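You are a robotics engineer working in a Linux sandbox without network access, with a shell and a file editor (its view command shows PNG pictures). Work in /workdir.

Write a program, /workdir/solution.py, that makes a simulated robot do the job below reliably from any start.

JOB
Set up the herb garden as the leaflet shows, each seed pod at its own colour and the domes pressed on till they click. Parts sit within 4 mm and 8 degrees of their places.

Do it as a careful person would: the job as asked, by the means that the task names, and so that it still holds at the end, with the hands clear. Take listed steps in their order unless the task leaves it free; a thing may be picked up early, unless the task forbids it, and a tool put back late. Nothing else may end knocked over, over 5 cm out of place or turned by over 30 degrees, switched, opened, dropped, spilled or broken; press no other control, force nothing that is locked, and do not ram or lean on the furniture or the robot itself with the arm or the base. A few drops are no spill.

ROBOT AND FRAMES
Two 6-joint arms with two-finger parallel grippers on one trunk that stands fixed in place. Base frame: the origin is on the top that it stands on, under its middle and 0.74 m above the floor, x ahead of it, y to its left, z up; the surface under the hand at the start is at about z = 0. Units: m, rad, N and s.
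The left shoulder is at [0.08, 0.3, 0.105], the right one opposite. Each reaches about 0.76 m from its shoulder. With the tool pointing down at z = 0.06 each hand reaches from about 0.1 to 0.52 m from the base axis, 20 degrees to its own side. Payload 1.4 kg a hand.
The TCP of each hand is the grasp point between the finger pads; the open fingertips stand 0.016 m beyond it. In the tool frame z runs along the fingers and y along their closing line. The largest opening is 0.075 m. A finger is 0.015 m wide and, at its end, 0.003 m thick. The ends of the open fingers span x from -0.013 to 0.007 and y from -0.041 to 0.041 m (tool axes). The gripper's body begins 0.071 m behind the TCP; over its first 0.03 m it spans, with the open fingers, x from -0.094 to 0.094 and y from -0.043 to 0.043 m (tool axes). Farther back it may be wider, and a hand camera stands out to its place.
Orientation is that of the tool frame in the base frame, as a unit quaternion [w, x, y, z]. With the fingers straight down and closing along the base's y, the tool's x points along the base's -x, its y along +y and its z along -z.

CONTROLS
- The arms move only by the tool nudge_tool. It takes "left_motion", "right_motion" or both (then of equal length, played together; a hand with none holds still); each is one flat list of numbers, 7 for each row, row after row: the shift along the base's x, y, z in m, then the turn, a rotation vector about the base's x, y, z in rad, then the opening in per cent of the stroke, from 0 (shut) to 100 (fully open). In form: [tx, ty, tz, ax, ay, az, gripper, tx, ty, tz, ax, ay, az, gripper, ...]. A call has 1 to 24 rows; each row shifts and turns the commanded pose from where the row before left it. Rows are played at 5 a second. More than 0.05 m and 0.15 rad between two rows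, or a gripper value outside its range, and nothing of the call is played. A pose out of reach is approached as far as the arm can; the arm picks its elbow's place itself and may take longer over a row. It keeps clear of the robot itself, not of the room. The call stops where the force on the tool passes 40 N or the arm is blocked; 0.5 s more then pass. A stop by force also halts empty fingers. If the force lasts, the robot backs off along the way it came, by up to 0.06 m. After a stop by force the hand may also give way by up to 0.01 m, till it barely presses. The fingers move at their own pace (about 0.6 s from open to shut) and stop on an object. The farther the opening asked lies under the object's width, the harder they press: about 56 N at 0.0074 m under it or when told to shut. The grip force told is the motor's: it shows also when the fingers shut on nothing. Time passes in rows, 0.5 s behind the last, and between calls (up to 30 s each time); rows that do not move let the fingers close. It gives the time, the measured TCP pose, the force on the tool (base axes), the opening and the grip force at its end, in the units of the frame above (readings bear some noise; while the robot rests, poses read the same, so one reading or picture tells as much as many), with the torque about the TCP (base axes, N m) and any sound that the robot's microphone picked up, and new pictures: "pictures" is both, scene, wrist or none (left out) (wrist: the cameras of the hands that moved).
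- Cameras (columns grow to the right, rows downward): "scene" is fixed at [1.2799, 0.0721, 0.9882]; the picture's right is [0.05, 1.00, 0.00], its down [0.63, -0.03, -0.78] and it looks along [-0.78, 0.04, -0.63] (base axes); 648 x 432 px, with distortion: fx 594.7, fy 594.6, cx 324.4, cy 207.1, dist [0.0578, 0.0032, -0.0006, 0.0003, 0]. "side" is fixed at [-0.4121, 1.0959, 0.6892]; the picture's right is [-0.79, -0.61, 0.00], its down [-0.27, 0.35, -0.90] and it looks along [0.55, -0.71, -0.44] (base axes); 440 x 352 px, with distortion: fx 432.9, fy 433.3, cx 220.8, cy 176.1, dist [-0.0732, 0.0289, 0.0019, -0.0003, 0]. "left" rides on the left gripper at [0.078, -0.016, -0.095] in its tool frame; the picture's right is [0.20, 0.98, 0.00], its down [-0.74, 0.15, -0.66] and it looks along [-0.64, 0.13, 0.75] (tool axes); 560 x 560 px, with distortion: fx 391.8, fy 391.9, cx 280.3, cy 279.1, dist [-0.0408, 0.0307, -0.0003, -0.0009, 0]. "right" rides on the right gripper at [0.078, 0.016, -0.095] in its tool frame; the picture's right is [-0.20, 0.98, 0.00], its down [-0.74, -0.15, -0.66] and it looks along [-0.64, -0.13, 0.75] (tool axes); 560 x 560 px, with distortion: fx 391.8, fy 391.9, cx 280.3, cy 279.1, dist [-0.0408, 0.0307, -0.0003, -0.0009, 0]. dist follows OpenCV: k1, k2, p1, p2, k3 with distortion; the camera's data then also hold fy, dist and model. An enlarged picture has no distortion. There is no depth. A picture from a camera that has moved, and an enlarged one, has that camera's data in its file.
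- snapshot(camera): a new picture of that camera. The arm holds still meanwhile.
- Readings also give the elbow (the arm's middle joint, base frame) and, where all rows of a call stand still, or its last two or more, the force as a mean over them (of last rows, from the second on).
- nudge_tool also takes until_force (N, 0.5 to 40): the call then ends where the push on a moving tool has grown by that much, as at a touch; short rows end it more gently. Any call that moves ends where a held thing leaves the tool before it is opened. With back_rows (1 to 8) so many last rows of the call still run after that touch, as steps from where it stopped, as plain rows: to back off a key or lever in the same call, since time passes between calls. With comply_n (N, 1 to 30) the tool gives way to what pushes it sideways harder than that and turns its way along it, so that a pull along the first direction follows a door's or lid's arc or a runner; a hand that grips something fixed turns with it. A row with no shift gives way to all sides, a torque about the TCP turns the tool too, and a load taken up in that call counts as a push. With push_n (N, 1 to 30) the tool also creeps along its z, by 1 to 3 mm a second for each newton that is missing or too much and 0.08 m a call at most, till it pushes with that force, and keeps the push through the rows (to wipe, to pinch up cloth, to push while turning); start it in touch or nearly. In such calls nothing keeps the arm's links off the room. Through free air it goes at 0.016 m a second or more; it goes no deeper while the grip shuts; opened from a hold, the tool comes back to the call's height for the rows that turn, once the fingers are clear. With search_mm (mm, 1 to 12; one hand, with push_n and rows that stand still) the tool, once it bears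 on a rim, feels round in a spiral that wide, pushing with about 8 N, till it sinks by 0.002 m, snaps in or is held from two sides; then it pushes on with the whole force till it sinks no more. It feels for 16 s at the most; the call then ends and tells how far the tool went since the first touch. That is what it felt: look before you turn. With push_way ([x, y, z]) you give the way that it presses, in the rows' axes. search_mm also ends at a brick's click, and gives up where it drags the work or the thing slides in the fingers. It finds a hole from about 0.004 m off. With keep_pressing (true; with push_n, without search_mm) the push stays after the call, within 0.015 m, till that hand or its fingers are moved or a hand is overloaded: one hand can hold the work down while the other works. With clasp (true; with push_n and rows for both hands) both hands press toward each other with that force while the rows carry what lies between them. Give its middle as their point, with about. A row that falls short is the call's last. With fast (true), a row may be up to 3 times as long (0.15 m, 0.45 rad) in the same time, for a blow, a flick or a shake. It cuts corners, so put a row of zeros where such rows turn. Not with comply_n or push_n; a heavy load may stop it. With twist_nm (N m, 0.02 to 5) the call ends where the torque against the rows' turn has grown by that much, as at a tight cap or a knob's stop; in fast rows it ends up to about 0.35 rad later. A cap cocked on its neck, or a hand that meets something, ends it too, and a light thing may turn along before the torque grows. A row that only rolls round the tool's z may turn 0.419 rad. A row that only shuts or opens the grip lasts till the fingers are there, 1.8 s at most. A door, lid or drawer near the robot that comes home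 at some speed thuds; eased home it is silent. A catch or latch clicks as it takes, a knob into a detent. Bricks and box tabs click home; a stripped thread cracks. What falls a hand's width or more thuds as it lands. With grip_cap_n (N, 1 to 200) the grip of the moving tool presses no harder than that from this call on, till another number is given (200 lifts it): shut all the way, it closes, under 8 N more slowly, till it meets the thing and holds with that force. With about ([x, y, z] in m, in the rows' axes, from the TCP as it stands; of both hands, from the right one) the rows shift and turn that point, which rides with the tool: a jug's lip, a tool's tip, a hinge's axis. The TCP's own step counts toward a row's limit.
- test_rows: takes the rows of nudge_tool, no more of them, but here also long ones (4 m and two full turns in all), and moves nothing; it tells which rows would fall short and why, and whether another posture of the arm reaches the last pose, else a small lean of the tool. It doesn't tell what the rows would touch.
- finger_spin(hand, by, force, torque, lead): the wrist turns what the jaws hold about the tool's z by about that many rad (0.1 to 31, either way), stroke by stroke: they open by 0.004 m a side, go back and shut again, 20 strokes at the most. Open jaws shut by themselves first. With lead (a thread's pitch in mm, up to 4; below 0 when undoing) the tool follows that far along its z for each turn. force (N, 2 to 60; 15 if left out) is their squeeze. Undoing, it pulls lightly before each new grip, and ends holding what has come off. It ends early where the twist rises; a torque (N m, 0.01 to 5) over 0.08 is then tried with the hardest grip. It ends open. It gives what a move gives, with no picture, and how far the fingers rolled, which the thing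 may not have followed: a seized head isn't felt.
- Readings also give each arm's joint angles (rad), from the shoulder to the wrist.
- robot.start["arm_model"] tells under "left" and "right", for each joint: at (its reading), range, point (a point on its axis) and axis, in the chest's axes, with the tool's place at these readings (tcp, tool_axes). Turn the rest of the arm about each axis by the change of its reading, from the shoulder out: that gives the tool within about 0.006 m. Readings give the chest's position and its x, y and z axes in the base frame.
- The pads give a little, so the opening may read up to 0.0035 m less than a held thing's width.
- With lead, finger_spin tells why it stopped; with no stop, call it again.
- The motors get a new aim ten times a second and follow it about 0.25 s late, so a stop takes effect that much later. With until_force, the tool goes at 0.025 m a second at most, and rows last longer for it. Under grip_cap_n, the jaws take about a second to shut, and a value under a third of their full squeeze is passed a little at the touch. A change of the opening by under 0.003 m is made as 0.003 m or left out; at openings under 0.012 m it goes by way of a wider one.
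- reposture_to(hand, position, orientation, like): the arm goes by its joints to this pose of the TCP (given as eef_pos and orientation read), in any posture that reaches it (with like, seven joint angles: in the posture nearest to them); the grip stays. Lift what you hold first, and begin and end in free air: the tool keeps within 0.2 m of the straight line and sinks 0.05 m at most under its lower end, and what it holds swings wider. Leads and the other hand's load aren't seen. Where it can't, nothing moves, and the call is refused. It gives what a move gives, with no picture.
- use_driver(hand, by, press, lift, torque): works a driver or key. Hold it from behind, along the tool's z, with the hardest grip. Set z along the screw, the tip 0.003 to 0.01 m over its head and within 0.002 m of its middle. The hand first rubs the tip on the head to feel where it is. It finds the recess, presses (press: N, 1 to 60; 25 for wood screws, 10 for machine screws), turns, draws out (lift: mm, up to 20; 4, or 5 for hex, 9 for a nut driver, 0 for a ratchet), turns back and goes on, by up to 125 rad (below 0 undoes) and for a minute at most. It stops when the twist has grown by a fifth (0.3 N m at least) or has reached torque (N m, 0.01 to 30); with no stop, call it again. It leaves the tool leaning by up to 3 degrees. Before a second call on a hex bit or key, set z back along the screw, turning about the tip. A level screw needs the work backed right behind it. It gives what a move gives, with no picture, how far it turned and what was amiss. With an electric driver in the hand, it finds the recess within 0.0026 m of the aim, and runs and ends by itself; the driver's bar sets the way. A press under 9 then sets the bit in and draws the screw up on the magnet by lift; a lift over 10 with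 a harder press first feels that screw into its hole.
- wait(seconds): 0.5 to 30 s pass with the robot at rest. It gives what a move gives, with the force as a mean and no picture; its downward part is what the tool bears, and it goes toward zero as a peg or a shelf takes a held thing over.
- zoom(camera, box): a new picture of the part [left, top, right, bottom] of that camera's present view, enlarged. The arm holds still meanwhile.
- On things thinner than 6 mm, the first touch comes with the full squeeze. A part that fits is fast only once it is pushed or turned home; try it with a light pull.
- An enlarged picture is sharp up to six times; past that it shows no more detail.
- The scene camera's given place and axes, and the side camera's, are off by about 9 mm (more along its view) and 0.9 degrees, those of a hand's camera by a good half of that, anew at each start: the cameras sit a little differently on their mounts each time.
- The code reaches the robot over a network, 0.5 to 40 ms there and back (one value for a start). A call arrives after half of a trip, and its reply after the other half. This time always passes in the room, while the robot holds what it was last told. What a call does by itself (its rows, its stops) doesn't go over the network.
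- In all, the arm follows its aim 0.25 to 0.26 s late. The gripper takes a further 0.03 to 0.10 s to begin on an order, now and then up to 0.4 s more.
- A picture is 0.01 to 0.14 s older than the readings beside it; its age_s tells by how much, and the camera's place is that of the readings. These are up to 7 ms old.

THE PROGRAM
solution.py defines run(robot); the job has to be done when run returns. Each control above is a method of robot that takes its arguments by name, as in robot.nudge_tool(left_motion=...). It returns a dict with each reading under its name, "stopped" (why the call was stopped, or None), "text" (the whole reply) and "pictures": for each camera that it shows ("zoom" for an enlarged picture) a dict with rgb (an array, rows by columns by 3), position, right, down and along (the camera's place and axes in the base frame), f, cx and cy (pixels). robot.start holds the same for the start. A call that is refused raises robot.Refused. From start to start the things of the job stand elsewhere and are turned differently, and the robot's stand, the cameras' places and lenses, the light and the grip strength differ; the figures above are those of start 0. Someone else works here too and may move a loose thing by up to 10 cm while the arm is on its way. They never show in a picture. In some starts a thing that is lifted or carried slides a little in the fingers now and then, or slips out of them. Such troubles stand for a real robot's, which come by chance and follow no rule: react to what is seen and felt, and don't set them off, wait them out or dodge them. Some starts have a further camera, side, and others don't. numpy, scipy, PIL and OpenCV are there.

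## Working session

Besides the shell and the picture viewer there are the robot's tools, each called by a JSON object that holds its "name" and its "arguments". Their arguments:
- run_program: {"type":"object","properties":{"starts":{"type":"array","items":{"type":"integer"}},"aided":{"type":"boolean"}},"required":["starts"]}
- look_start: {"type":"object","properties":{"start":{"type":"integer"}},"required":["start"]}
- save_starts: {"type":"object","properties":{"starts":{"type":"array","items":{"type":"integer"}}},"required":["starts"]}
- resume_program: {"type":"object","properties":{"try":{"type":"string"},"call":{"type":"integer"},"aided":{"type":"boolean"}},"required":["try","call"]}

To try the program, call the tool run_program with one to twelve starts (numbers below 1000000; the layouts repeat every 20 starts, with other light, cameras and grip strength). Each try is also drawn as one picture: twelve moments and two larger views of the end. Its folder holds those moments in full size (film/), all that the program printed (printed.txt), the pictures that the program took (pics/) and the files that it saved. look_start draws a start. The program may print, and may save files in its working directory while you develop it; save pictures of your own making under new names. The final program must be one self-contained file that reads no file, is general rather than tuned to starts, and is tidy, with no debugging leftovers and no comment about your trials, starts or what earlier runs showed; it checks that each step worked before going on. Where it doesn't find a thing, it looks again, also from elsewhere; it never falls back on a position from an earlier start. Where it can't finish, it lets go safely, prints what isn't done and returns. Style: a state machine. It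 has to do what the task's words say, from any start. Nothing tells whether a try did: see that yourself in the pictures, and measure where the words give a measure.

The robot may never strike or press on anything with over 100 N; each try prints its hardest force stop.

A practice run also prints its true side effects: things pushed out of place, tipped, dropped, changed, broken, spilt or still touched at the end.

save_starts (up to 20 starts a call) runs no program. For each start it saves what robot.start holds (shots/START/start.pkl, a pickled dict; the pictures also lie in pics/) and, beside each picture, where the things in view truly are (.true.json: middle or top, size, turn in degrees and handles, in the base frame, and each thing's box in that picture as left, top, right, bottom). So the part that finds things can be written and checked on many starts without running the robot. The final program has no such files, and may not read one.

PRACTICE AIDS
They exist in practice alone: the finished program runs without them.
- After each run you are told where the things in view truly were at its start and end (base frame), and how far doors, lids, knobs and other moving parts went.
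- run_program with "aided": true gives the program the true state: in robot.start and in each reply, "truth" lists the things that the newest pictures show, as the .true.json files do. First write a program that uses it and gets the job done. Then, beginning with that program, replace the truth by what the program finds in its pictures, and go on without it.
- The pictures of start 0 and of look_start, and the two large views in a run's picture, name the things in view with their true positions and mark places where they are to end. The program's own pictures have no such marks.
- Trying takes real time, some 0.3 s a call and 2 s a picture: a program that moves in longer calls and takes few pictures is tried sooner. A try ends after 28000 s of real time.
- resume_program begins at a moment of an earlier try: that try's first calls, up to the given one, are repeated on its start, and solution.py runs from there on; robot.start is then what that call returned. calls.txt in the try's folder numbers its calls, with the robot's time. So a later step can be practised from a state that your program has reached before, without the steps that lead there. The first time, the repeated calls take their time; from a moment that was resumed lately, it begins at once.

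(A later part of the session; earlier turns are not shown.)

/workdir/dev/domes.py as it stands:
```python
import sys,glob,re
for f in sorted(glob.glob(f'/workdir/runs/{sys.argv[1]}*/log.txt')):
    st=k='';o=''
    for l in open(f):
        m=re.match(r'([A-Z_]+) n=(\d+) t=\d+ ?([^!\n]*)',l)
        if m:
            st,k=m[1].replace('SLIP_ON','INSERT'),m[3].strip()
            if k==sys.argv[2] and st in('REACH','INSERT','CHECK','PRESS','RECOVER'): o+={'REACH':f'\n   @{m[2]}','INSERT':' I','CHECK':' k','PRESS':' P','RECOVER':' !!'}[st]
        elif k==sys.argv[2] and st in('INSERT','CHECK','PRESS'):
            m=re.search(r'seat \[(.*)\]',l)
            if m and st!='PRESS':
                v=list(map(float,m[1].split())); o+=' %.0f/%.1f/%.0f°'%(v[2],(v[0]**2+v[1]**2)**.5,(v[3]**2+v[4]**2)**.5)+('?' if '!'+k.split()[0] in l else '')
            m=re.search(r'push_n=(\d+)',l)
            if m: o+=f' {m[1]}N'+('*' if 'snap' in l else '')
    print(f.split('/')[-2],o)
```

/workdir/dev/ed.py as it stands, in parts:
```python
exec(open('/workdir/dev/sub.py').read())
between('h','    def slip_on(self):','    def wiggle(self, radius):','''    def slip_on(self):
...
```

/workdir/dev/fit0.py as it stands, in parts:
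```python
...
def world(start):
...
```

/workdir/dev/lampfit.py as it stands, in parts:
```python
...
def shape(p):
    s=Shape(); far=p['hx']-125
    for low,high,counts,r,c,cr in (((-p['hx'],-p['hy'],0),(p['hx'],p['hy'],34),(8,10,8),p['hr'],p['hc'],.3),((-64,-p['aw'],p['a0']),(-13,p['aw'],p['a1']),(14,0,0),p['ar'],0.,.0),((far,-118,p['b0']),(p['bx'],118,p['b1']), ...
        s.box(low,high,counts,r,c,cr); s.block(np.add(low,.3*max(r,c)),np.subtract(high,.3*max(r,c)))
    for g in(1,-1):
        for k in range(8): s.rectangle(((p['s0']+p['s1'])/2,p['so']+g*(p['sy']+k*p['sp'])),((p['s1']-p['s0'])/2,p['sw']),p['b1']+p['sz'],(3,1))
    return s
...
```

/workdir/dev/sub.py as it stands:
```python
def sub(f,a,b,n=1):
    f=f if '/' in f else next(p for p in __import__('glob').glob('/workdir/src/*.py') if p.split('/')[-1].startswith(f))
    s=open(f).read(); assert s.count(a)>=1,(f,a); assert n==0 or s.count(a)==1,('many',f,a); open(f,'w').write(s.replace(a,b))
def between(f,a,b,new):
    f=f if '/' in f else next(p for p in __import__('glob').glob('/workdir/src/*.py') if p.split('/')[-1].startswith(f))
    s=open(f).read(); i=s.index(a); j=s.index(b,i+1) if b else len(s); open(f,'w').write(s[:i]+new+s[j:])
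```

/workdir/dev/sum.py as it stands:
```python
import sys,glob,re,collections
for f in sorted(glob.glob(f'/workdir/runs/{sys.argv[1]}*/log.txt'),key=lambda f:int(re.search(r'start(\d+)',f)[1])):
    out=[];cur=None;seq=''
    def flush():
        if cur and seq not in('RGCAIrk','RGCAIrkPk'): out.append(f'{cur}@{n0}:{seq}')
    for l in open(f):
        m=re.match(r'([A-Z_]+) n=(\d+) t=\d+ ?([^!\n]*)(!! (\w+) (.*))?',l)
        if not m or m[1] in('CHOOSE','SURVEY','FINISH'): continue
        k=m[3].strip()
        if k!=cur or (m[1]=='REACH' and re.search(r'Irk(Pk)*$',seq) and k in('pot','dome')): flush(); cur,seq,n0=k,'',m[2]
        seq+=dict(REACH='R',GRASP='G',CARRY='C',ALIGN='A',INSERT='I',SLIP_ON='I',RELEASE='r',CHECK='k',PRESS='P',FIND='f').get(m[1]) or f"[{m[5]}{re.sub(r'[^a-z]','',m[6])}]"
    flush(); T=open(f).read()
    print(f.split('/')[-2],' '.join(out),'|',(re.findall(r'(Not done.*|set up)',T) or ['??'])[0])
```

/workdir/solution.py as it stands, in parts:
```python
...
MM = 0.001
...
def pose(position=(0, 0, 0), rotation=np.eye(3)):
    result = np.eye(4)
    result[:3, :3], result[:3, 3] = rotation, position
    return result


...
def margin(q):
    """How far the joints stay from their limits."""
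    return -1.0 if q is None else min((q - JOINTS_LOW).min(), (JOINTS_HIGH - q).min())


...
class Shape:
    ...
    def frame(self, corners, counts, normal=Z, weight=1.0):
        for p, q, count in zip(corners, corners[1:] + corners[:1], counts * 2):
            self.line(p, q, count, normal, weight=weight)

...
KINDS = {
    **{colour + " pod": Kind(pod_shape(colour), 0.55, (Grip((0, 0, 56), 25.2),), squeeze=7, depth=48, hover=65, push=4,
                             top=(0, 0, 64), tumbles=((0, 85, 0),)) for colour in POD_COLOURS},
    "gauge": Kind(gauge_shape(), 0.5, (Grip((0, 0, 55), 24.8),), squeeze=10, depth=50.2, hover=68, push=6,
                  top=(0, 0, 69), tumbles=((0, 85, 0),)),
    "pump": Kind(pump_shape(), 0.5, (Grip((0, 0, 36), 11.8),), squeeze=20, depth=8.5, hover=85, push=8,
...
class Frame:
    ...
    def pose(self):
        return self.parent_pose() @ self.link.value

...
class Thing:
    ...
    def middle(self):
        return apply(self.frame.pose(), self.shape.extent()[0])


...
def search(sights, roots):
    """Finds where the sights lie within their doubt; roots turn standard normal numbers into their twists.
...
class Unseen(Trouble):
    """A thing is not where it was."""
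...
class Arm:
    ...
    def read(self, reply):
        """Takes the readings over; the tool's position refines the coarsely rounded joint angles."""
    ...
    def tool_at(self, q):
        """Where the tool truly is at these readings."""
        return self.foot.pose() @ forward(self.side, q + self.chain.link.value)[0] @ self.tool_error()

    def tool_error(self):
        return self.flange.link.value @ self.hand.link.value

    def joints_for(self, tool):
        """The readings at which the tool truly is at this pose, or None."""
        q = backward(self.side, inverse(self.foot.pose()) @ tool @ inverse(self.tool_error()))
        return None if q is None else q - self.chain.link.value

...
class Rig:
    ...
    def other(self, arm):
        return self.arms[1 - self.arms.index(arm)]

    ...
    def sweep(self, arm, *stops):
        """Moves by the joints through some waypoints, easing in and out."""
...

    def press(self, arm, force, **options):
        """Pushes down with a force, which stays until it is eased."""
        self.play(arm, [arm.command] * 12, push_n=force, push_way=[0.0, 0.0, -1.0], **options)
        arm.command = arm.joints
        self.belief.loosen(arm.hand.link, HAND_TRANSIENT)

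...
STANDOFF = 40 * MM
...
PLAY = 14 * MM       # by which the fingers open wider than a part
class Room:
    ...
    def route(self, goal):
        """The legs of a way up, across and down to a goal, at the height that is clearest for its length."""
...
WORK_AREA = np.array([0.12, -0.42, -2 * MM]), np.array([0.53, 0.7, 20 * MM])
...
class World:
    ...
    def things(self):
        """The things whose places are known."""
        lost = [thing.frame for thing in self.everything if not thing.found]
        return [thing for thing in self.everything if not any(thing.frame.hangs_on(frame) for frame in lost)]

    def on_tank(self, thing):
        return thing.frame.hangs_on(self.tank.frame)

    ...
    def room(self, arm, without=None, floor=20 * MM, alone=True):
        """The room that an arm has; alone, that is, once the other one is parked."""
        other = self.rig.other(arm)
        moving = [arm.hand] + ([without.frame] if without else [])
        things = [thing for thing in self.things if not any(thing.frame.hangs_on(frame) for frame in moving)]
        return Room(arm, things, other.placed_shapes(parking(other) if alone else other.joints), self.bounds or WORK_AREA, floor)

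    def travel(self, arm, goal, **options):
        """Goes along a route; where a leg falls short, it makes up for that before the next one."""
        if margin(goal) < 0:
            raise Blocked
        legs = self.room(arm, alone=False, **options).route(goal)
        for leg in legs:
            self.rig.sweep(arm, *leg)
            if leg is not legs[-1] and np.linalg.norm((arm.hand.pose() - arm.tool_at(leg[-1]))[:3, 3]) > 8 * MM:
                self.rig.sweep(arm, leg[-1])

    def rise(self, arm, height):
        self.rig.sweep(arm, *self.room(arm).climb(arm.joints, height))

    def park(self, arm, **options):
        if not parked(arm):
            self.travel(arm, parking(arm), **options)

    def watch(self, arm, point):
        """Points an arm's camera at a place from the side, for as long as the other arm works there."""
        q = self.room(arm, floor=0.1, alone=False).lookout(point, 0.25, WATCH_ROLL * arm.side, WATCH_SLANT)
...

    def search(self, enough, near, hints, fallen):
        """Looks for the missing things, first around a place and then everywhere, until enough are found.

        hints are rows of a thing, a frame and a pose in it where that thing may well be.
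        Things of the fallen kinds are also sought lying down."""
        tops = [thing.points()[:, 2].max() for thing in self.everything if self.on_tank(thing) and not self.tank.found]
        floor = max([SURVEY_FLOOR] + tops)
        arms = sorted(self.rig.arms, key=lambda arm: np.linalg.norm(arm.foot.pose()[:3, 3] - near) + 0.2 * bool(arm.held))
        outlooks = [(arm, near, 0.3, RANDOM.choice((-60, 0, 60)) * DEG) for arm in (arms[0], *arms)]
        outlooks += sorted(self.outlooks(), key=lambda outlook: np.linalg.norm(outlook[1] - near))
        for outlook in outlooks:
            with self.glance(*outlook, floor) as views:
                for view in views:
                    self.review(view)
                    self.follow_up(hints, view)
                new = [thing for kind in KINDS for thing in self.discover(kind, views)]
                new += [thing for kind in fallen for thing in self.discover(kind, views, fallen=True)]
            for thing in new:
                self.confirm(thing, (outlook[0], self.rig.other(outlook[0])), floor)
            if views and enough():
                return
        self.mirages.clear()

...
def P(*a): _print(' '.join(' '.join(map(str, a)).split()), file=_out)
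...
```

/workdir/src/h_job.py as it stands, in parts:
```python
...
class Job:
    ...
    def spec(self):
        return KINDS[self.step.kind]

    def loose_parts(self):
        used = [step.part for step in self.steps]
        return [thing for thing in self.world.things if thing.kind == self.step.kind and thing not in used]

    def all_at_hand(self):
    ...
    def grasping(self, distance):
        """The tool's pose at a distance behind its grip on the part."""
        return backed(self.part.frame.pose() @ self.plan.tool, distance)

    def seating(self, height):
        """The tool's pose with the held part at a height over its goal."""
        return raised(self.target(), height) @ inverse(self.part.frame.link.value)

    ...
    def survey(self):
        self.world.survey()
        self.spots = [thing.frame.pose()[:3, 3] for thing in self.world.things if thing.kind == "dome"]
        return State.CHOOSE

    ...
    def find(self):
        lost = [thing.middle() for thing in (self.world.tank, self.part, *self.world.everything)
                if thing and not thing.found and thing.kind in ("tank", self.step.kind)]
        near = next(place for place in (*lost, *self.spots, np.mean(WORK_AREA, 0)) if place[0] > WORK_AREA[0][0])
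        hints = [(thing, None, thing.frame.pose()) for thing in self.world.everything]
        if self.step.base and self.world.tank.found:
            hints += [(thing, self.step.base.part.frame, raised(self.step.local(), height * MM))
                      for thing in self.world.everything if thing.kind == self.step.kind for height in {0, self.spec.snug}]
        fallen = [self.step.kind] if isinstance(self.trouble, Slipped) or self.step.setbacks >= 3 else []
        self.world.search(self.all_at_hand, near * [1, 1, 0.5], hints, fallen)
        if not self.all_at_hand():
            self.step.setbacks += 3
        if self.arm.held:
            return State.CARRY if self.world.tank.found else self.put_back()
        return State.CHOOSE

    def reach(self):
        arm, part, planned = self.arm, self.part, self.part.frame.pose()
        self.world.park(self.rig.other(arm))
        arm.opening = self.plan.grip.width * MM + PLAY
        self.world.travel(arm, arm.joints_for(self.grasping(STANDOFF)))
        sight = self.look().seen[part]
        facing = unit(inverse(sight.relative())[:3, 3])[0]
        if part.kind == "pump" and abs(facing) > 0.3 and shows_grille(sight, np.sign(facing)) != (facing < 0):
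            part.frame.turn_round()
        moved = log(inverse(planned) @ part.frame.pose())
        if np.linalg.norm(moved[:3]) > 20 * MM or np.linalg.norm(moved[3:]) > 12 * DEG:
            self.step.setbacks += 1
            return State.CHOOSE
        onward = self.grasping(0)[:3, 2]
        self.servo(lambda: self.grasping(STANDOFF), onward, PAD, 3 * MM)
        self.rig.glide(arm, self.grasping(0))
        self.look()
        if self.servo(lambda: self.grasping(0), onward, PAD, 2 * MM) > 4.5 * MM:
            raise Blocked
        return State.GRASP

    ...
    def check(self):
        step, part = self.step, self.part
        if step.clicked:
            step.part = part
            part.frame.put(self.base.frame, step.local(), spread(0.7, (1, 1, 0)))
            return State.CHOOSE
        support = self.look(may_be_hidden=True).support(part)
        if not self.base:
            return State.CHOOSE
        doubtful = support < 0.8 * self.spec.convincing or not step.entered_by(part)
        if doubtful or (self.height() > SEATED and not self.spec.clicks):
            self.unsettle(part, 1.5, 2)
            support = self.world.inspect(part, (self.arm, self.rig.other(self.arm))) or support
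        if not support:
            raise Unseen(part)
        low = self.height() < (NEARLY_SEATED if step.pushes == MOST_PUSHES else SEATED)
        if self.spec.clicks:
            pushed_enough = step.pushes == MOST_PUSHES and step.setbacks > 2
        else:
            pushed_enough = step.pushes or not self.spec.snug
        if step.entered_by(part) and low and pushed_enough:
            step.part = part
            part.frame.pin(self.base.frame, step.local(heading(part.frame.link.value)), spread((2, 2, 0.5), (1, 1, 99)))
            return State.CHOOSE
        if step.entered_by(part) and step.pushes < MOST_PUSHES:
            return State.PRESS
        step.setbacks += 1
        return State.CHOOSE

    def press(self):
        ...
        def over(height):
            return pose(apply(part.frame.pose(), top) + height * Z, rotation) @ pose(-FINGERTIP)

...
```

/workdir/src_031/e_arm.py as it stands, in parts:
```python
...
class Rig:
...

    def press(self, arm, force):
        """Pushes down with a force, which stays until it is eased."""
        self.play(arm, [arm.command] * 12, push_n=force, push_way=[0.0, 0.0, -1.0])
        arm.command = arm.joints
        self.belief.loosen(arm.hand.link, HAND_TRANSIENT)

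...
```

```bash
cd /workdir && cat > /tmp/ed2.py <<'EOF'
exec(open('/workdir/dev/sub.py').read())
sub('h','''        if not support:
            raise Unseen(part)''','''        if support < 0.7 * self.spec.convincing:
            raise Unseen(part)''')
sub('h','''for height in {0, self.spec.snug}]''','''
                      for height in sorted({0, self.spec.snug, self.spec.depth})]''')
sub('h','''if thing.kind == self.step.kind 
''','''if thing.kind == self.step.kind
''')
sub('h','''        self.world.survey()
        self.spots = [thing.frame.pose()[:3, 3] for thing in self.world.things if thing.kind == "dome"]
''','''        world = self.world
        world.survey()
        if not world.complete():
            small = [thing.middle() for thing in world.things if not KINDS[thing.kind].large]
            world.search(world.complete, np.mean(small or WORK_AREA, axis=0))
        self.spots = [thing.frame.pose()[:3, 3] for thing in world.things if thing.kind == "dome"]
''')
sub('g','''    def search(self, enough, near, hints, fallen):''','''    def search(self, enough, near, hints=(), fallen=()):''')
sub('g','''    def on_tank(self, thing):''','''    def complete(self):
        return all(thing.found for thing in self.everything)

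    def on_tank(self, thing):''')
between('g','    def travel(self','    def rise(self','''    def travel(self, arm, goal, **options):
        """Goes along a route; where a leg falls short, it makes up for that before the next one."""
        if margin(goal) < 0:
            raise Blocked
        legs = self.room(arm, alone=False, **options).route(goal)
        for leg in legs:
            self.rig.sweep(arm, *leg)
            if leg is not legs[-1] and arm.short_of(leg[-1]) > 8 * MM:
                self.rig.sweep(arm, leg[-1])

    def approach(self, arm, tool):
        """Parks the other arm and travels to a pose among the things. An arm that ends far off has met one of them."""
        self.park(self.rig.other(arm))
        goal = arm.joints_for(tool)
        self.travel(arm, goal)
        if arm.short_of(goal) > 16 * MM:
            raise Blocked

''')
sub('e','''    def tool_error(self):''','''    def short_of(self, q):
        return np.linalg.norm((self.hand.pose() - self.tool_at(q))[:3, 3])

    def tool_error(self):''')
sub('h','''        self.world.park(self.rig.other(arm))
        arm.opening = self.plan.grip.width * MM + PLAY
        self.world.travel(arm, arm.joints_for(self.grasping(STANDOFF)))
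''','''        arm.opening = self.plan.grip.width * MM + PLAY
        self.world.approach(arm, self.grasping(STANDOFF))
''')
sub('h','''        self.world.park(self.rig.other(arm))
        self.world.travel(arm, arm.joints_for(self.seating(self.plan.hover)))
''','''        self.world.approach(arm, self.seating(self.plan.hover))
''')
sub('h','''        self.world.park(self.rig.other(arm))
        self.world.travel(arm, arm.joints_for(over(25 * MM)))
''','''        self.world.approach(arm, over(25 * MM))
''')
sub('e','''    def press(self, arm, force, **options):''','''    def press(self, arm, force):''')
sub('e','''push_way=[0.0, 0.0, -1.0], **options)''','''push_way=[0.0, 0.0, -1.0])''')
EOF
python /tmp/ed2.py && grep -n "for height in sorted" -B3 -A2 src/h_job.py && cat > dev/x12.py <<'EOF'
_ms = World.measure_squash
def _ms2(self, arm, thing, width):
    _ms(self, arm, thing, width); P('SQUASH %.2f mm w %.1f' % ((3 - np.trace(thing.shape.strain)) * width * 1e3, arm.width * 1e3))
World.measure_squash = _ms2
_cf = World.confirm
def _cf2(self, thing, arms, floor):
    _cf(self, thing, arms, floor); P('confirm', thing.kind, thing.found)
World.confirm = _cf2
EOF
./mk.sh "dict(draw=1,save=('CHOOSE',))" dev/x12.py && python -m pyflakes solution.py 2>/dev/null | head
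```

```text
245-        if self.step.base and self.world.tank.found:
246-            hints += [(thing, self.step.base.part.frame, raised(self.step.local(), height * MM))
247-                      for thing in self.world.everything if thing.kind == self.step.kind
248:                      for height in sorted({0, self.spec.snug, self.spec.depth})]
249-        fallen = [self.step.kind] if isinstance(self.trouble, Slipped) or self.step.setbacks >= 3 else []
250-        self.world.search(self.all_at_hand, near * [1, 1, 0.5], hints, fallen)
```

{"name": "run_program", "arguments": {"starts": [167,163,161,169,172,178]}}

```text
start 167: the program ran to its end; ended at 1557 s after 987 calls; force stops 0; side effects: none; picture: runs/039_start167/film.png
truly, at the start (base frame, m): herb garden tank middle [0.349, 0.16, 0.053], turned -90.0 degrees; water pump middle [0.463, -0.06, 0.043], turned -90.0 degrees; growing deck middle [0.325, 0.407, 0.03], turned 2.0 degrees; water gauge middle [0.463, -0.15, 0.039], turned -90.0 degrees; net pot middle [0.385, -0.042, 0.033], turned -90.0 degrees; basil seed pod middle [0.309, -0.166, 0.036], turned -90.0 degrees; net pot middle [0.385, -0.104, 0.033], turned -90.0 degrees; thyme seed pod middle [0.309, -0.042, 0.036], turned -90.0 degrees; net pot middle [0.385, -0.166, 0.033], turned -90.0 degrees; dill seed pod middle [0.309, -0.228, 0.036], turned -90.0 degrees; net pot middle [0.385, -0.228, 0.033], turned -90.0 degrees; chive seed pod middle [0.309, -0.104, 0.036], turned -90.0 degrees; lamp post middle [0.463, -0.228, 0.077], turned -90.0 degrees; grow lamp middle [0.32, 0.541, 0.033], turned -178.0 degrees; pod dome middle [0.235, -0.042, 0.037], turned -90.0 degrees; pod dome middle [0.235, -0.104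, 0.037], turned -90.0 degrees
truly, at the end (base frame, m): herb garden tank middle [0.349, 0.16, 0.053], turned -90.0 degrees; water pump middle [0.363, 0.224, 0.036], turned -90.0 degrees; growing deck middle [0.335, 0.159, 0.08], turned -90.0 degrees; water gauge middle [0.367, 0.074, 0.057], turned -74.0 degrees; net pot middle [0.32, 0.255, 0.059], turned -89.0 degrees; basil seed pod middle [0.319, 0.254, 0.066], turned -47.0 degrees; net pot middle [0.318, 0.19, 0.059], turned -62.0 degrees; thyme seed pod middle [0.317, 0.191, 0.066], turned -62.0 degrees; net pot middle [0.319, 0.126, 0.059], turned -58.0 degrees; dill seed pod middle [0.318, 0.126, 0.066], turned -46.0 degrees; net pot middle [0.319, 0.063, 0.059], turned -23.0 degrees; chive seed pod middle [0.319, 0.063, 0.066], turned -66.0 degrees; lamp post middle [0.406, 0.16, 0.138], turned -90.0 degrees; grow lamp middle [0.355, 0.16, 0.197], turned -90.0 degrees; pod dome middle [0.32, 0.255, 0.097], turned -30.0 degrees; pod dome middle [0.318, 0.19, 0.097], turned -47.0 degrees
The herb garden is set up.

start 163: the program ran to its end; ended at 1128 s after 678 calls; force stops 0; side effects: none; picture: runs/039_start163/film.png
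truly, at the start (base frame, m): herb garden tank middle [0.33, 0.153, 0.053], turned -92.0 degrees; water pump middle [0.463, -0.06, 0.043], turned -90.0 degrees; growing deck middle [0.317, 0.369, 0.03], turned 1.0 degrees; water gauge middle [0.463, -0.15, 0.039], turned -90.0 degrees; net pot middle [0.385, -0.042, 0.033], turned -90.0 degrees; basil seed pod middle [0.309, -0.166, 0.036], turned -90.0 degrees; net pot middle [0.385, -0.104, 0.033], turned -90.0 degrees; thyme seed pod middle [0.309, -0.042, 0.036], turned -90.0 degrees; net pot middle [0.385, -0.166, 0.033], turned -90.0 degrees; dill seed pod middle [0.309, -0.228, 0.036], turned -90.0 degrees; net pot middle [0.385, -0.228, 0.033], turned -90.0 degrees; chive seed pod middle [0.309, -0.104, 0.036], turned -90.0 degrees; lamp post middle [0.463, -0.228, 0.077], turned -90.0 degrees; grow lamp middle [0.316, 0.503, 0.033], turned -179.0 degrees; pod dome middle [0.235, -0.042, 0.037], turned -90.0 degrees; pod dome middle [0.235, -0.104, 0.037], turned -90.0 degrees
truly, at the end (base frame, m): herb garden tank middle [0.33, 0.153, 0.053], turned -92.0 degrees; water pump middle [0.346, 0.216, 0.036], turned -92.0 degrees; growing deck middle [0.317, 0.154, 0.08], turned -92.0 degrees; water gauge middle [0.345, 0.068, 0.057], turned -123.0 degrees; net pot middle [0.305, 0.25, 0.059], turned -93.0 degrees; basil seed pod middle [0.305, 0.249, 0.066], turned -43.0 degrees; net pot middle [0.302, 0.186, 0.059], turned -63.0 degrees; thyme seed pod middle [0.302, 0.186, 0.066], turned -62.0 degrees; net pot middle [0.301, 0.121, 0.059], turned -79.0 degrees; dill seed pod middle [0.302, 0.121, 0.066], turned -49.0 degrees; net pot middle [0.299, 0.059, 0.059], turned -33.0 degrees; chive seed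 pod middle [0.298, 0.059, 0.066], turned -79.0 degrees; lamp post middle [0.387, 0.151, 0.138], turned -92.0 degrees; grow lamp middle [0.336, 0.152, 0.197], turned -92.0 degrees; pod dome middle [0.305, 0.25, 0.097], turned -47.0 degrees; pod dome middle [0.302, 0.186, 0.097], turned -78.0 degrees
The herb garden is set up.

start 161: the program ran to its end; ended at 2199 s after 1532 calls; force stops 0; side effects: none; picture: runs/039_start161/film.png
truly, at the start (base frame, m): herb garden tank middle [0.324, 0.176, 0.053], turned -89.0 degrees; water pump middle [0.463, -0.06, 0.043], turned -90.0 degrees; growing deck middle [0.318, 0.411, 0.03], turned 1.0 degrees; water gauge middle [0.463, -0.15, 0.039], turned -90.0 degrees; net pot middle [0.385, -0.042, 0.033], turned -90.0 degrees; basil seed pod middle [0.309, -0.166, 0.036], turned -90.0 degrees; net pot middle [0.385, -0.104, 0.033], turned -90.0 degrees; thyme seed pod middle [0.309, -0.042, 0.036], turned -90.0 degrees; net pot middle [0.385, -0.166, 0.033], turned -90.0 degrees; dill seed pod middle [0.309, -0.228, 0.036], turned -90.0 degrees; net pot middle [0.385, -0.228, 0.033], turned -90.0 degrees; chive seed pod middle [0.309, -0.104, 0.036], turned -90.0 degrees; lamp post middle [0.463, -0.228, 0.077], turned -90.0 degrees; grow lamp middle [0.316, 0.545, 0.033], turned -179.0 degrees; pod dome middle [0.235, -0.042, 0.037], turned -90.0 degrees; pod dome middle [0.235, -0.104, 0.037], turned -90.0 degrees
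truly, at the end (base frame, m): herb garden tank middle [0.324, 0.176, 0.053], turned -89.0 degrees; water pump middle [0.337, 0.239, 0.036], turned -89.0 degrees; growing deck middle [0.31, 0.175, 0.08], turned -89.0 degrees; water gauge middle [0.342, 0.091, 0.057], turned -45.0 degrees; net pot middle [0.293, 0.269, 0.059], turned -85.0 degrees; basil seed pod middle [0.292, 0.269, 0.066], turned -29.0 degrees; net pot middle [0.292, 0.206, 0.059], turned -60.0 degrees; thyme seed pod middle [0.293, 0.205, 0.066], turned -47.0 degrees; net pot middle [0.294, 0.143, 0.059], turned -58.0 degrees; dill seed pod middle [0.294, 0.144, 0.066], turned -43.0 degrees; net pot middle [0.295, 0.078, 0.059], turned -29.0 degrees; chive seed pod middle [0.295, 0.078, 0.066], turned -73.0 degrees; lamp post middle [0.381, 0.176, 0.138], turned -89.0 degrees; grow lamp middle [0.33, 0.176, 0.197], turned -89.0 degrees; pod dome middle [0.293, 0.269, 0.097], turned -59.0 degrees; pod dome middle [0.292, 0.206, 0.097], turned -14.0 degrees
The herb garden is set up.

start 169: the program ran to its end; ended at 1363 s after 864 calls; force stops 0; side effects: none; picture: runs/039_start169/film.png
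truly, at the start (base frame, m): herb garden tank middle [0.319, 0.155, 0.053], turned -86.0 degrees; water pump middle [0.463, -0.06, 0.043], turned -90.0 degrees; growing deck middle [0.327, 0.39, 0.03], turned 2.0 degrees; water gauge middle [0.463, -0.15, 0.039], turned -90.0 degrees; net pot middle [0.385, -0.042, 0.033], turned -90.0 degrees; basil seed pod middle [0.309, -0.166, 0.036], turned -90.0 degrees; net pot middle [0.385, -0.104, 0.033], turned -90.0 degrees; thyme seed pod middle [0.309, -0.042, 0.036], turned -90.0 degrees; net pot middle [0.385, -0.166, 0.033], turned -90.0 degrees; dill seed pod middle [0.309, -0.228, 0.036], turned -90.0 degrees; net pot middle [0.385, -0.228, 0.033], turned -90.0 degrees; chive seed pod middle [0.309, -0.104, 0.036], turned -90.0 degrees; lamp post middle [0.463, -0.228, 0.077], turned -90.0 degrees; grow lamp middle [0.324, 0.525, 0.033], turned -178.0 degrees; pod dome middle [0.235, -0.042, 0.037], turned -90.0 degrees; pod dome middle [0.235, -0.104, 0.037], turned -90.0 degrees
truly, at the end (base frame, m): herb garden tank middle [0.319, 0.155, 0.053], turned -86.0 degrees; water pump middle [0.328, 0.22, 0.036], turned -85.0 degrees; growing deck middle [0.306, 0.154, 0.08], turned -86.0 degrees; water gauge middle [0.344, 0.071, 0.057], turned -49.0 degrees; net pot middle [0.282, 0.248, 0.059], turned -88.0 degrees; basil seed pod middle [0.281, 0.247, 0.066], turned -51.0 degrees; net pot middle [0.287, 0.185, 0.059], turned -59.0 degrees; thyme seed pod middle [0.286, 0.186, 0.066], turned -68.0 degrees; net pot middle [0.292, 0.119, 0.059], turned -52.0 degrees; dill seed pod middle [0.291, 0.119, 0.066], turned -27.0 degrees; net pot middle [0.298, 0.056, 0.059], turned -34.0 degrees; chive seed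 pod middle [0.297, 0.056, 0.066], turned -78.0 degrees; lamp post middle [0.375, 0.16, 0.138], turned -86.0 degrees; grow lamp middle [0.325, 0.156, 0.197], turned -86.0 degrees; pod dome middle [0.282, 0.248, 0.097], turned -57.0 degrees; pod dome middle [0.287, 0.185, 0.097], turned -70.0 degrees
The herb garden is set up.

start 172: the program ran to its end; ended at 1412 s after 909 calls; force stops 0; side effects: none; picture: runs/039_start172/film.png
truly, at the start (base frame, m): herb garden tank middle [0.325, 0.159, 0.053], turned -95.0 degrees; water pump middle [0.463, -0.06, 0.043], turned -90.0 degrees; growing deck middle [0.337, 0.376, 0.03], turned 1.0 degrees; water gauge middle [0.463, -0.15, 0.039], turned -90.0 degrees; net pot middle [0.385, -0.042, 0.033], turned -90.0 degrees; basil seed pod middle [0.309, -0.166, 0.036], turned -90.0 degrees; net pot middle [0.385, -0.104, 0.033], turned -90.0 degrees; thyme seed pod middle [0.309, -0.042, 0.036], turned -90.0 degrees; net pot middle [0.385, -0.166, 0.033], turned -90.0 degrees; dill seed pod middle [0.309, -0.228, 0.036], turned -90.0 degrees; net pot middle [0.385, -0.228, 0.033], turned -90.0 degrees; chive seed pod middle [0.309, -0.104, 0.036], turned -90.0 degrees; lamp post middle [0.463, -0.228, 0.077], turned -90.0 degrees; grow lamp middle [0.334, 0.511, 0.033], turned -179.0 degrees; pod dome middle [0.235, -0.042, 0.037], turned -90.0 degrees; pod dome middle [0.235, -0.104, 0.037], turned -90.0 degrees
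truly, at the end (base frame, m): herb garden tank middle [0.325, 0.159, 0.053], turned -95.0 degrees; water pump middle [0.344, 0.221, 0.036], turned -95.0 degrees; growing deck middle [0.312, 0.159, 0.08], turned -95.0 degrees; water gauge middle [0.334, 0.072, 0.057], turned -111.0 degrees; net pot middle [0.304, 0.256, 0.059], turned -13.0 degrees; basil seed pod middle [0.303, 0.256, 0.066], turned -31.0 degrees; net pot middle [0.299, 0.192, 0.059], turned -64.0 degrees; thyme seed pod middle [0.298, 0.192, 0.066], turned -54.0 degrees; net pot middle [0.292, 0.128, 0.059], turned -81.0 degrees; dill seed pod middle [0.292, 0.129, 0.066], turned -40.0 degrees; net pot middle [0.286, 0.065, 0.059], turned -37.0 degrees; chive seed pod middle [0.285, 0.065, 0.066], turned -85.0 degrees; lamp post middle [0.381, 0.153, 0.138], turned -95.0 degrees; grow lamp middle [0.331, 0.158, 0.197], turned -95.0 degrees; pod dome middle [0.304, 0.256, 0.097], turned -20.0 degrees; pod dome middle [0.299, 0.192, 0.097], turned -79.0 degrees
The herb garden is set up.

start 178: the program ran to its end; ended at 1394 s after 941 calls; force stops 0; side effects: none; picture: runs/039_start178/film.png
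truly, at the start (base frame, m): herb garden tank middle [0.365, 0.159, 0.053], turned -96.0 degrees; water pump middle [0.463, -0.06, 0.043], turned -90.0 degrees; growing deck middle [0.323, 0.409, 0.03], turned -3.0 degrees; water gauge middle [0.463, -0.15, 0.039], turned -90.0 degrees; net pot middle [0.385, -0.042, 0.033], turned -90.0 degrees; basil seed pod middle [0.309, -0.166, 0.036], turned -90.0 degrees; net pot middle [0.385, -0.104, 0.033], turned -90.0 degrees; thyme seed pod middle [0.309, -0.042, 0.036], turned -90.0 degrees; net pot middle [0.385, -0.166, 0.033], turned -90.0 degrees; dill seed pod middle [0.309, -0.228, 0.036], turned -90.0 degrees; net pot middle [0.385, -0.228, 0.033], turned -90.0 degrees; chive seed pod middle [0.309, -0.104, 0.036], turned -90.0 degrees; lamp post middle [0.463, -0.228, 0.077], turned -90.0 degrees; grow lamp middle [0.33, 0.543, 0.033], turned 177.0 degrees; pod dome middle [0.235, -0.042, 0.037], turned -90.0 degrees; pod dome middle [0.235, -0.104, 0.037], turned -90.0 degrees
truly, at the end (base frame, m): herb garden tank middle [0.365, 0.159, 0.053], turned -96.0 degrees; water pump middle [0.385, 0.22, 0.036], turned -96.0 degrees; growing deck middle [0.352, 0.16, 0.08], turned -96.0 degrees; water gauge middle [0.374, 0.071, 0.057], turned -82.0 degrees; net pot middle [0.345, 0.256, 0.059], turned -12.0 degrees; basil seed pod middle [0.344, 0.256, 0.066], turned -30.0 degrees; net pot middle [0.339, 0.192, 0.059], turned -65.0 degrees; thyme seed pod middle [0.338, 0.192, 0.066], turned -56.0 degrees; net pot middle [0.333, 0.128, 0.059], turned -56.0 degrees; dill seed pod middle [0.334, 0.129, 0.066], turned -59.0 degrees; net pot middle [0.326, 0.066, 0.059], turned -34.0 degrees; chive seed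 pod middle [0.326, 0.067, 0.066], turned -65.0 degrees; lamp post middle [0.421, 0.153, 0.138], turned -96.0 degrees; grow lamp middle [0.371, 0.158, 0.197], turned -96.0 degrees; pod dome middle [0.345, 0.256, 0.097], turned -23.0 degrees; pod dome middle [0.339, 0.192, 0.097], turned -81.0 degrees
The herb garden is set up.
```

```bash
cd /workdir && cp -r src src_039 && python dev/sum.py 039 && python dev/domes.py 039 dome; grep -h "SQUASH\|confirm" runs/039*/log.txt | tr '\n' ';' | cut -c1-1500
```

```text
039_start161 dome@410:RGCAICAIrk dome@604:RGCAICAIrk dome@732:RGCAICAIrk dome@858:RGCAICAIrk dome@1001:RGCAICAIrk dome@1187:RGCAICAIrk post@1398:RGCAIrkRGCAIrk lamp@1452:RGCAIrkRGCAIrkPk | set up
039_start163 post@546:RGCAIrkRGCAIrk lamp@600:RGCAIrkRGCAIrkPk | set up
039_start167 pot@196:RG[Blocked]fRGCAIrk dome@485:RGCAICAIrk post@840:RGCAIrkRGCAIrk lamp@901:RGCAIrkRGCAIrkPk | set up
039_start169 dome@361:RGCAICAIrk post@713:RGCAIrkRGCAIrk lamp@781:RGCAIrkRGCAIrkPk | set up
039_start172 dome@583:RGCAICAIrk post@761:RGCAIrkRGCAIrk lamp@825:RGCAIrkRGCAIrkPk | set up
039_start178 dome@619:RGCAICAIrk post@798:RGCAIrkRGCAIrk lamp@859:RGCAIrkRGCAIrkPk | set up
039_start161 
   @410 I 20/0.6/0° 16/0.9/0° 10/0.1/1° 16/1.1/1° 19/1.0/0° 11/0.6/0° 13/1.2/1° 18/0.5/0° 11/1.0/1° 16/0.7/0° 10/0.6/0° 15/1.0/0° 17/1.1/0° 10/1.0/0° 17/1.3/1° 18/0.6/0° 10/0.5/0° 18/1.6/0° 16/1.0/0° 10/0.8/1° 16/1.9/1° 17/1.2/0° 17/0.3/0° 12/0.7/1° 14/2.5/1° 18/0.3/0° 11/1.3/1° 15/1.3/1° 16/1.4/0° I 5N k 0/5.3/0°
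   @527 I 19/0.4/0° 10/0.8/5° 19/0.1/1° 10/0.1/1° 14/0.5/1° 17/0.3/0° 6/0.4/1° 14/0.1/1° 13/2.4/2° 14/1.4/1° 16/0.5/0° 12/1.5/0° 13/2.5/1° 17/1.8/0° 16/0.4/0° 3/0.9/0° 4N k 2/0.4/2° P 10N 16N 21N* k
   @604 I 18/1.1/0° 16/0.5/0° 9/0.9/2° 15/1.3/1° 18/0.4/0° 9/0.7/3° 12/1.3/1° 16/0.4/0° 9/0.5/2° 11/1.6/1° 16/0.9/0° 11/1.4/1° 16/2.8/0° 17/1.7/0° 16/1.1/0° 11/0.4/2° 14/1.0/1° 18/0.1/0° 7/0.3/1° 15/1.2/0° 17/1.1/0° 17/0.3/0° 9/1.3/9° 12/1.6/1° 17/0.4/0° 10/1.1/1° 12/2.4/1° 17/1.4/0° 17/0.4/0° 8/0.3/1° 14/1.4/1° 18/0.2/0° I 5N k 0/1.9/0°
   @732 I 13/1.5/1° 16/0.6/0° 9/1.6/1° 14/2.0/1° 17/0.9/0° 11/0.6/2° 14/1.5/1° 19/1.3/0° 9/1.7/1° 15/3.4/1° 16/1.7/0° 18/0.5/0° 10/0.4/2° 16/3.4/1° 17/0.9/0° 9/3.0/2° 16/2.0/1° 18/1.0/1° 10/2.3/1° 14/3.0/1° 16/1.4/0° 17/0.9/0° 11/1.0/2° 15/2.2/0° 18/1.4/0° 16/1.3/0° 10/1.3/1° 13/2.1/1° 17/0.9/0° 11/0.9/1° 16/1.7/1° I 5N k 0/1.3/0°
   @858 I 18/0.6/0° 17/1.7/0° 17/0.2/0° 10/0.7/1° 16/0.4/0° 11/0.9/0° 14/0.8/1° 12/1.5/1° 16/0.9/0° 12/1.2/1° 14/2.5/1° 18/0.3/0° 11/0.2/1° 15/3.2/1° 17/0.5/0° 12/1.3/1° 17/2.9/1° 17/0.4/0° 11/0.6/1° 16/0.2/0° 12/0.9/2° 14/2.1/1° 17/0.9/0° 10/1.0/0° 14/0.9/1° I 5N k 0/0.4/0°
   @961 I 17/0.2/0° 2/1.3/1° 4N k 1/1.1/3° P 10N 16N 21N* k
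   @1001 I 14/1.2/1° 16/1.0/0° 9/1.8/1° 14/0.8/1° 17/1.4/0° 16/0.9/0° 10/0.3/0° 12/1.7/1° 18/1.6/0° 19/0.7/0° 10/0.6/1° 11/1.2/1° 17/1.3/0° 17/1.3/0° 19/0.1/0° 9/2.8/0° 10/0.9/0° 18/0.5/0° 9/3.3/0° 14/2.9/1° 17/0.2/0° 9/2.0/0° 15/2.4/1° 18/0.9/0° 10/0.8/1° 12/2.3/2° 16/0.6/0° 11/0.6/1° 15/1.5/0° 16/1.2/0° 16/0.6/0° 9/2.1/1° 13/3.4/0° 18/1.1/0° I 5N k 0/2.4/0°
   @1135 I 14/1.1/1° 17/0.3/0° 7/1.3/1° 13/0.5/0° 17/0.1/0° 5/0.6/1° 4N k 1/0.9/1° P 10N 16N* k
   @1187 I 18/0.9/0° 11/1.0/1° 16/0.6/0° 13/0.3/1° 18/1.5/0° 16/0.9/0° 13/0.9/1° 20/3.7/1° 16/0.6/0° 13/1.2/1° 17/2.1/1° 14/2.3/0° 19/0.6/0° 13/2.1/1° 17/1.2/1° 17/1.3/0° 16/0.5/0° 13/1.2/1° 19/0.6/0° 14/0.4/0° 19/1.3/0° 17/2.4/0° 19/0.8/0° 12/3.0/0° 15/0.7/0° 13/1.9/0° 18/2.1/0° 18/0.7/0° I 5N k 0/0.8/0°
   @1299 I 18/1.2/0° 18/0.9/0° 13/0.7/1° 18/4.5/0° 16/0.6/0° 13/1.2/1° 17/3.3/1° 19/0.9/0° 13/0.6/1° 16/1.6/0° 16/0.2/0° 13/0.8/1° 19/1.8/0° 16/2.1/0° 17/0.6/0° 13/1.4/1° 18/0.5/1° 14/1.1/0° 20/2.5/0° 16/1.1/0° 4/0.9/0° 4N k 2/0.7/2° P 10N* k
039_start163 
   @372 I 14/0.4/1° 6/0.7/1° 4N k 3/0.5/3° P 10N 16N* k
   @410 I 17/0.1/0° 3/0.3/0° 4N k 1/0.8/2° P 10N 16N 21N* k
   @453 I 13/0.7/1° 16/1.1/0° 3/0.5/0° 4N k 1/0.6/0° P 10N 16N* k
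   @494 I 18/1.0/0° 18/0.5/0° 3/0.9/0° 4N k 1/0.4/0° P 10N 16N 21N* k
039_start167 
   @444 I 15/0.7/1° 3/0.2/1° 4N k 2/0.6/1° P 10N 16N 21N* k
   @485 I 18/1.4/0° 15/0.4/0° 10/0.9/0° 16/0.7/0° 8/0.9/0° 18/1.6/1° 17/0.7/0° 9/0.2/0° 15/0.9/0° 10/1.3/1° 16/0.5/1° 9/0.8/1° 13/0.9/0° 18/2.2/0° 17/1.4/0° 16/2.3/0° 9/0.8/1° 17/1.2/0° 19/1.4/0° 16/0.7/0° 9/0.7/1° 16/1.3/1° 16/0.9/0° 9/1.0/4° 16/1.8/1° 18/2.8/4° 16/0.5/0° 7/1.3/0° 14/1.6/1° I 5N k 0/1.0/0°
   @599 I 17/0.9/0° 18/1.3/0° 17/1.2/0° 6/0.8/1° 14/0.4/0° 18/0.6/1° 4/0.6/1° 4N k 2/0.3/1° P 10N 16N* k
   @653 I 14/0.4/1° 6/0.3/1° 4N k 2/0.6/1° P 10N 16N 21N* k
   @697 I 18/0.5/0° 11/0.9/6° 14/4.5/1° 17/1.6/1° 19/2.0/0° 17/0.5/0° 7/1.2/6° 9/3.3/2° 16/1.6/0° 17/0.2/0° 8/5.9/1° 10/0.5/0° 16/1.4/0° 19/1.0/0° 8/1.0/11° 12/4.5/1° 18/1.6/0° 19/1.5/0° 17/1.3/0° 12/6.1/1° 10/2.2/2° 18/1.0/0° 12/5.6/1° 13/2.3/0° 16/3.4/2° 18/2.5/0° 17/0.7/0° 12/5.9/1° 12/2.0/1° 16/0.9/0° 2/0.2/0° 4N k 1/4.4/2° P 10N 16N* k
039_start169 
   @361 I 17/1.6/0° 15/1.8/0° 16/0.5/0° 9/0.9/0° 19/0.8/0° 9/0.8/1° 16/1.6/1° 15/0.6/1° 10/0.4/1° 12/0.5/1° 16/0.9/0° 12/1.3/1° 14/0.8/1° 17/0.5/0° 11/1.4/1° 18/0.9/0° 14/1.2/0° 17/0.2/0° 9/0.4/0° 13/2.3/1° 18/0.7/0° 11/0.8/1° 15/0.8/1° 11/0.8/1° 16/1.2/0° 18/1.2/0° 7/1.1/1° 13/1.2/1° 16/0.7/0° I 5N k 1/1.2/0°
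   @478 I 16/0.7/0° 1/0.9/1° 4N k 2/0.6/0° P 10N 16N 21N* k
   @517 I 15/0.8/0° 11/1.0/1° 15/0.6/1° 8/1.1/1° 14/1.0/1° 18/0.1/0° 3/0.5/0° 4N k 1/0.5/1° P 10N 16N* k
   @567 I 14/1.4/1° 17/0.8/0° 9/1.2/11° 15/4.9/1° 16/1.3/0° 17/0.1/0° 10/2.9/1° 16/4.2/4° 17/2.3/0° 17/0.7/0° 7/2.1/7° 14/2.2/3° 17/1.1/1° 10/1.1/1° 12/0.2/0° 17/1.4/0° 16/0.5/0° 10/1.6/2° 12/1.0/1° 17/0.6/0° 4/0.6/0° 4N k 1/0.7/1° P 10N 16N* k
   @671 I 17/0.7/0° 4/0.4/1° 4N k 2/0.4/3° P 10N 16N* k
039_start172 
   @415 I 15/0.3/1° 10/0.0/2° 10/0.4/1° 16/1.5/0° 17/0.4/0° 10/0.6/1° 15/1.4/1° 17/0.7/0° 7/0.4/0° 17/1.2/0° 18/1.5/0° 18/0.7/0° 4/0.7/0° 4N k 2/0.7/1° P 10N 16N 21N* k
   @489 I 14/1.5/1° 16/0.8/0° 4/0.7/0° 4N k 1/0.9/1° P 10N 16N* k
   @537 I 12/2.1/1° 17/0.2/0° 2/0.4/0° 4N k 1/0.7/1° P 10N 16N 21N* k
   @583 I 18/1.7/0° 16/0.4/0° 10/1.4/1° 18/1.5/1° 15/1.2/1° 16/0.8/0° 10/1.1/1° 20/1.8/0° 17/0.9/0° 16/0.4/0° 11/1.1/1° 16/1.7/0° 16/0.5/1° 10/0.5/1° 15/0.3/1° 10/1.1/0° 12/2.6/1° 17/3.2/0° 17/0.4/0° 10/1.2/1° 12/1.7/0° 16/0.8/1° 10/0.3/1° 12/1.1/0° 16/0.7/0° 10/1.7/1° 20/0.8/1° 17/1.7/1° 18/1.1/0° 12/2.4/1° 15/1.1/0° I 5N k 2/1.0/0°
   @716 I 19/2.7/1° 16/0.3/0° 5/0.8/0° 4N k 1/0.1/3° P 10N* k
039_start178 
   @368 I 18/0.4/0° 11/1.0/0° 14/0.5/0° 16/1.3/0° 17/0.8/0° 10/0.2/0° 13/1.2/2° 16/0.1/0° 10/0.1/0° 18/1.0/1° 10/1.2/1° 14/2.9/1° 17/0.4/0° 10/0.9/1° 16/1.8/0° 18/0.9/0° 10/0.6/0° 13/0.7/1° 17/0.9/0° 3/0.9/1° 4N k 2/1.5/2° P 10N 16N 21N* k
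   @459 I 17/1.1/0° 18/0.1/0° 3/1.1/0° 4N k 1/0.6/2° P 10N 16N* k
   @501 I 14/0.9/1° 17/0.8/0° 9/1.8/0° 17/1.4/1° 17/0.7/0° 9/0.9/1° 10/0.1/1° 18/0.0/0° 9/0.8/1° 11/1.1/1° 17/1.6/0° 15/0.2/0° 9/1.8/2° 14/1.7/0° 18/1.2/1° 19/0.4/0° 9/1.5/1° 11/0.9/2° 16/1.1/0° 17/0.4/0° 9/1.1/0° 16/0.7/0° 9/1.7/1° 15/2.0/1° 18/0.5/0° 9/1.2/0° 16/2.7/1° 18/0.6/0° 3/1.0/1° 4N k 1/1.1/2° P 10N 16N 21N* k
   @619 I 16/2.6/0° 17/1.7/0° 17/0.4/0° 13/1.1/1° 18/1.1/0° 18/0.7/0° 11/0.6/1° 20/2.5/0° 17/0.3/0° 11/0.4/1° 13/0.6/0° 16/0.4/0° 12/1.3/1° 20/1.7/1° 18/1.3/0° 18/0.5/0° 11/0.8/1° 20/1.2/1° 15/0.4/0° 12/1.5/1° 18/2.9/0° 18/0.8/0° 12/1.0/1° 21/1.2/1° 15/0.8/0° 11/0.1/0° 16/2.5/0° 18/0.4/0° 12/0.9/1° 19/3.1/1° 18/1.8/0° I 5N k 1/1.7/0°
   @740 I 17/1.6/0° 18/0.5/0° 12/1.7/1° 17/3.8/0° 14/1.5/0° 17/0.5/0° 4/0.3/0° 4N k 2/0.4/3° P 10N 16N* k
SQUASH 1.01 mm w 45.5;SQUASH 1.30 mm w 45.1;SQUASH 0.58 mm w 46.9;SQUASH 0.72 mm w 45.8;SQUASH 1.44 mm w 45.1;SQUASH 1.73 mm w 46.5;SQUASH 0.86 mm w 45.1;SQUASH 0.86 mm w 47.3;SQUASH 1.58 mm w 45.1;SQUASH 1.30 mm w 46.5;SQUASH 0.86 mm w 47.3;SQUASH 1.44 mm w 46.7;SQUASH 0.72 mm w 45.5;SQUASH 1.87 mm w 46.7;SQUASH 1.30 mm w 45.6;SQUASH 0.58 mm w 45.6;SQUASH 1.44 mm w 47.2;SQUASH 0.72 mm w 45.8;SQUASH 1.44 mm w 47.2;SQUASH 1.01 mm w 45.2;SQUASH 0.58 mm w 47.6;SQUASH 0.72 mm w 46.8;SQUASH 1.30 mm w 46.8;SQUASH 1.15 mm w 45.6;SQUASH 1.01 mm w 45.3;SQUASH 1.15 mm w 46.7;SQUASH 1.15 mm w 45.3;SQUASH 1.01 mm w 45.4;SQUASH 1.44 mm w 46.9;SQUASH 1.44 mm w 45.2;SQUASH 1.30 mm w 46.9;SQUASH 0.86 mm w 45.2;SQUASH 1.73 mm w 45.2;SQUASH 1.15 mm w 45.6;
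```

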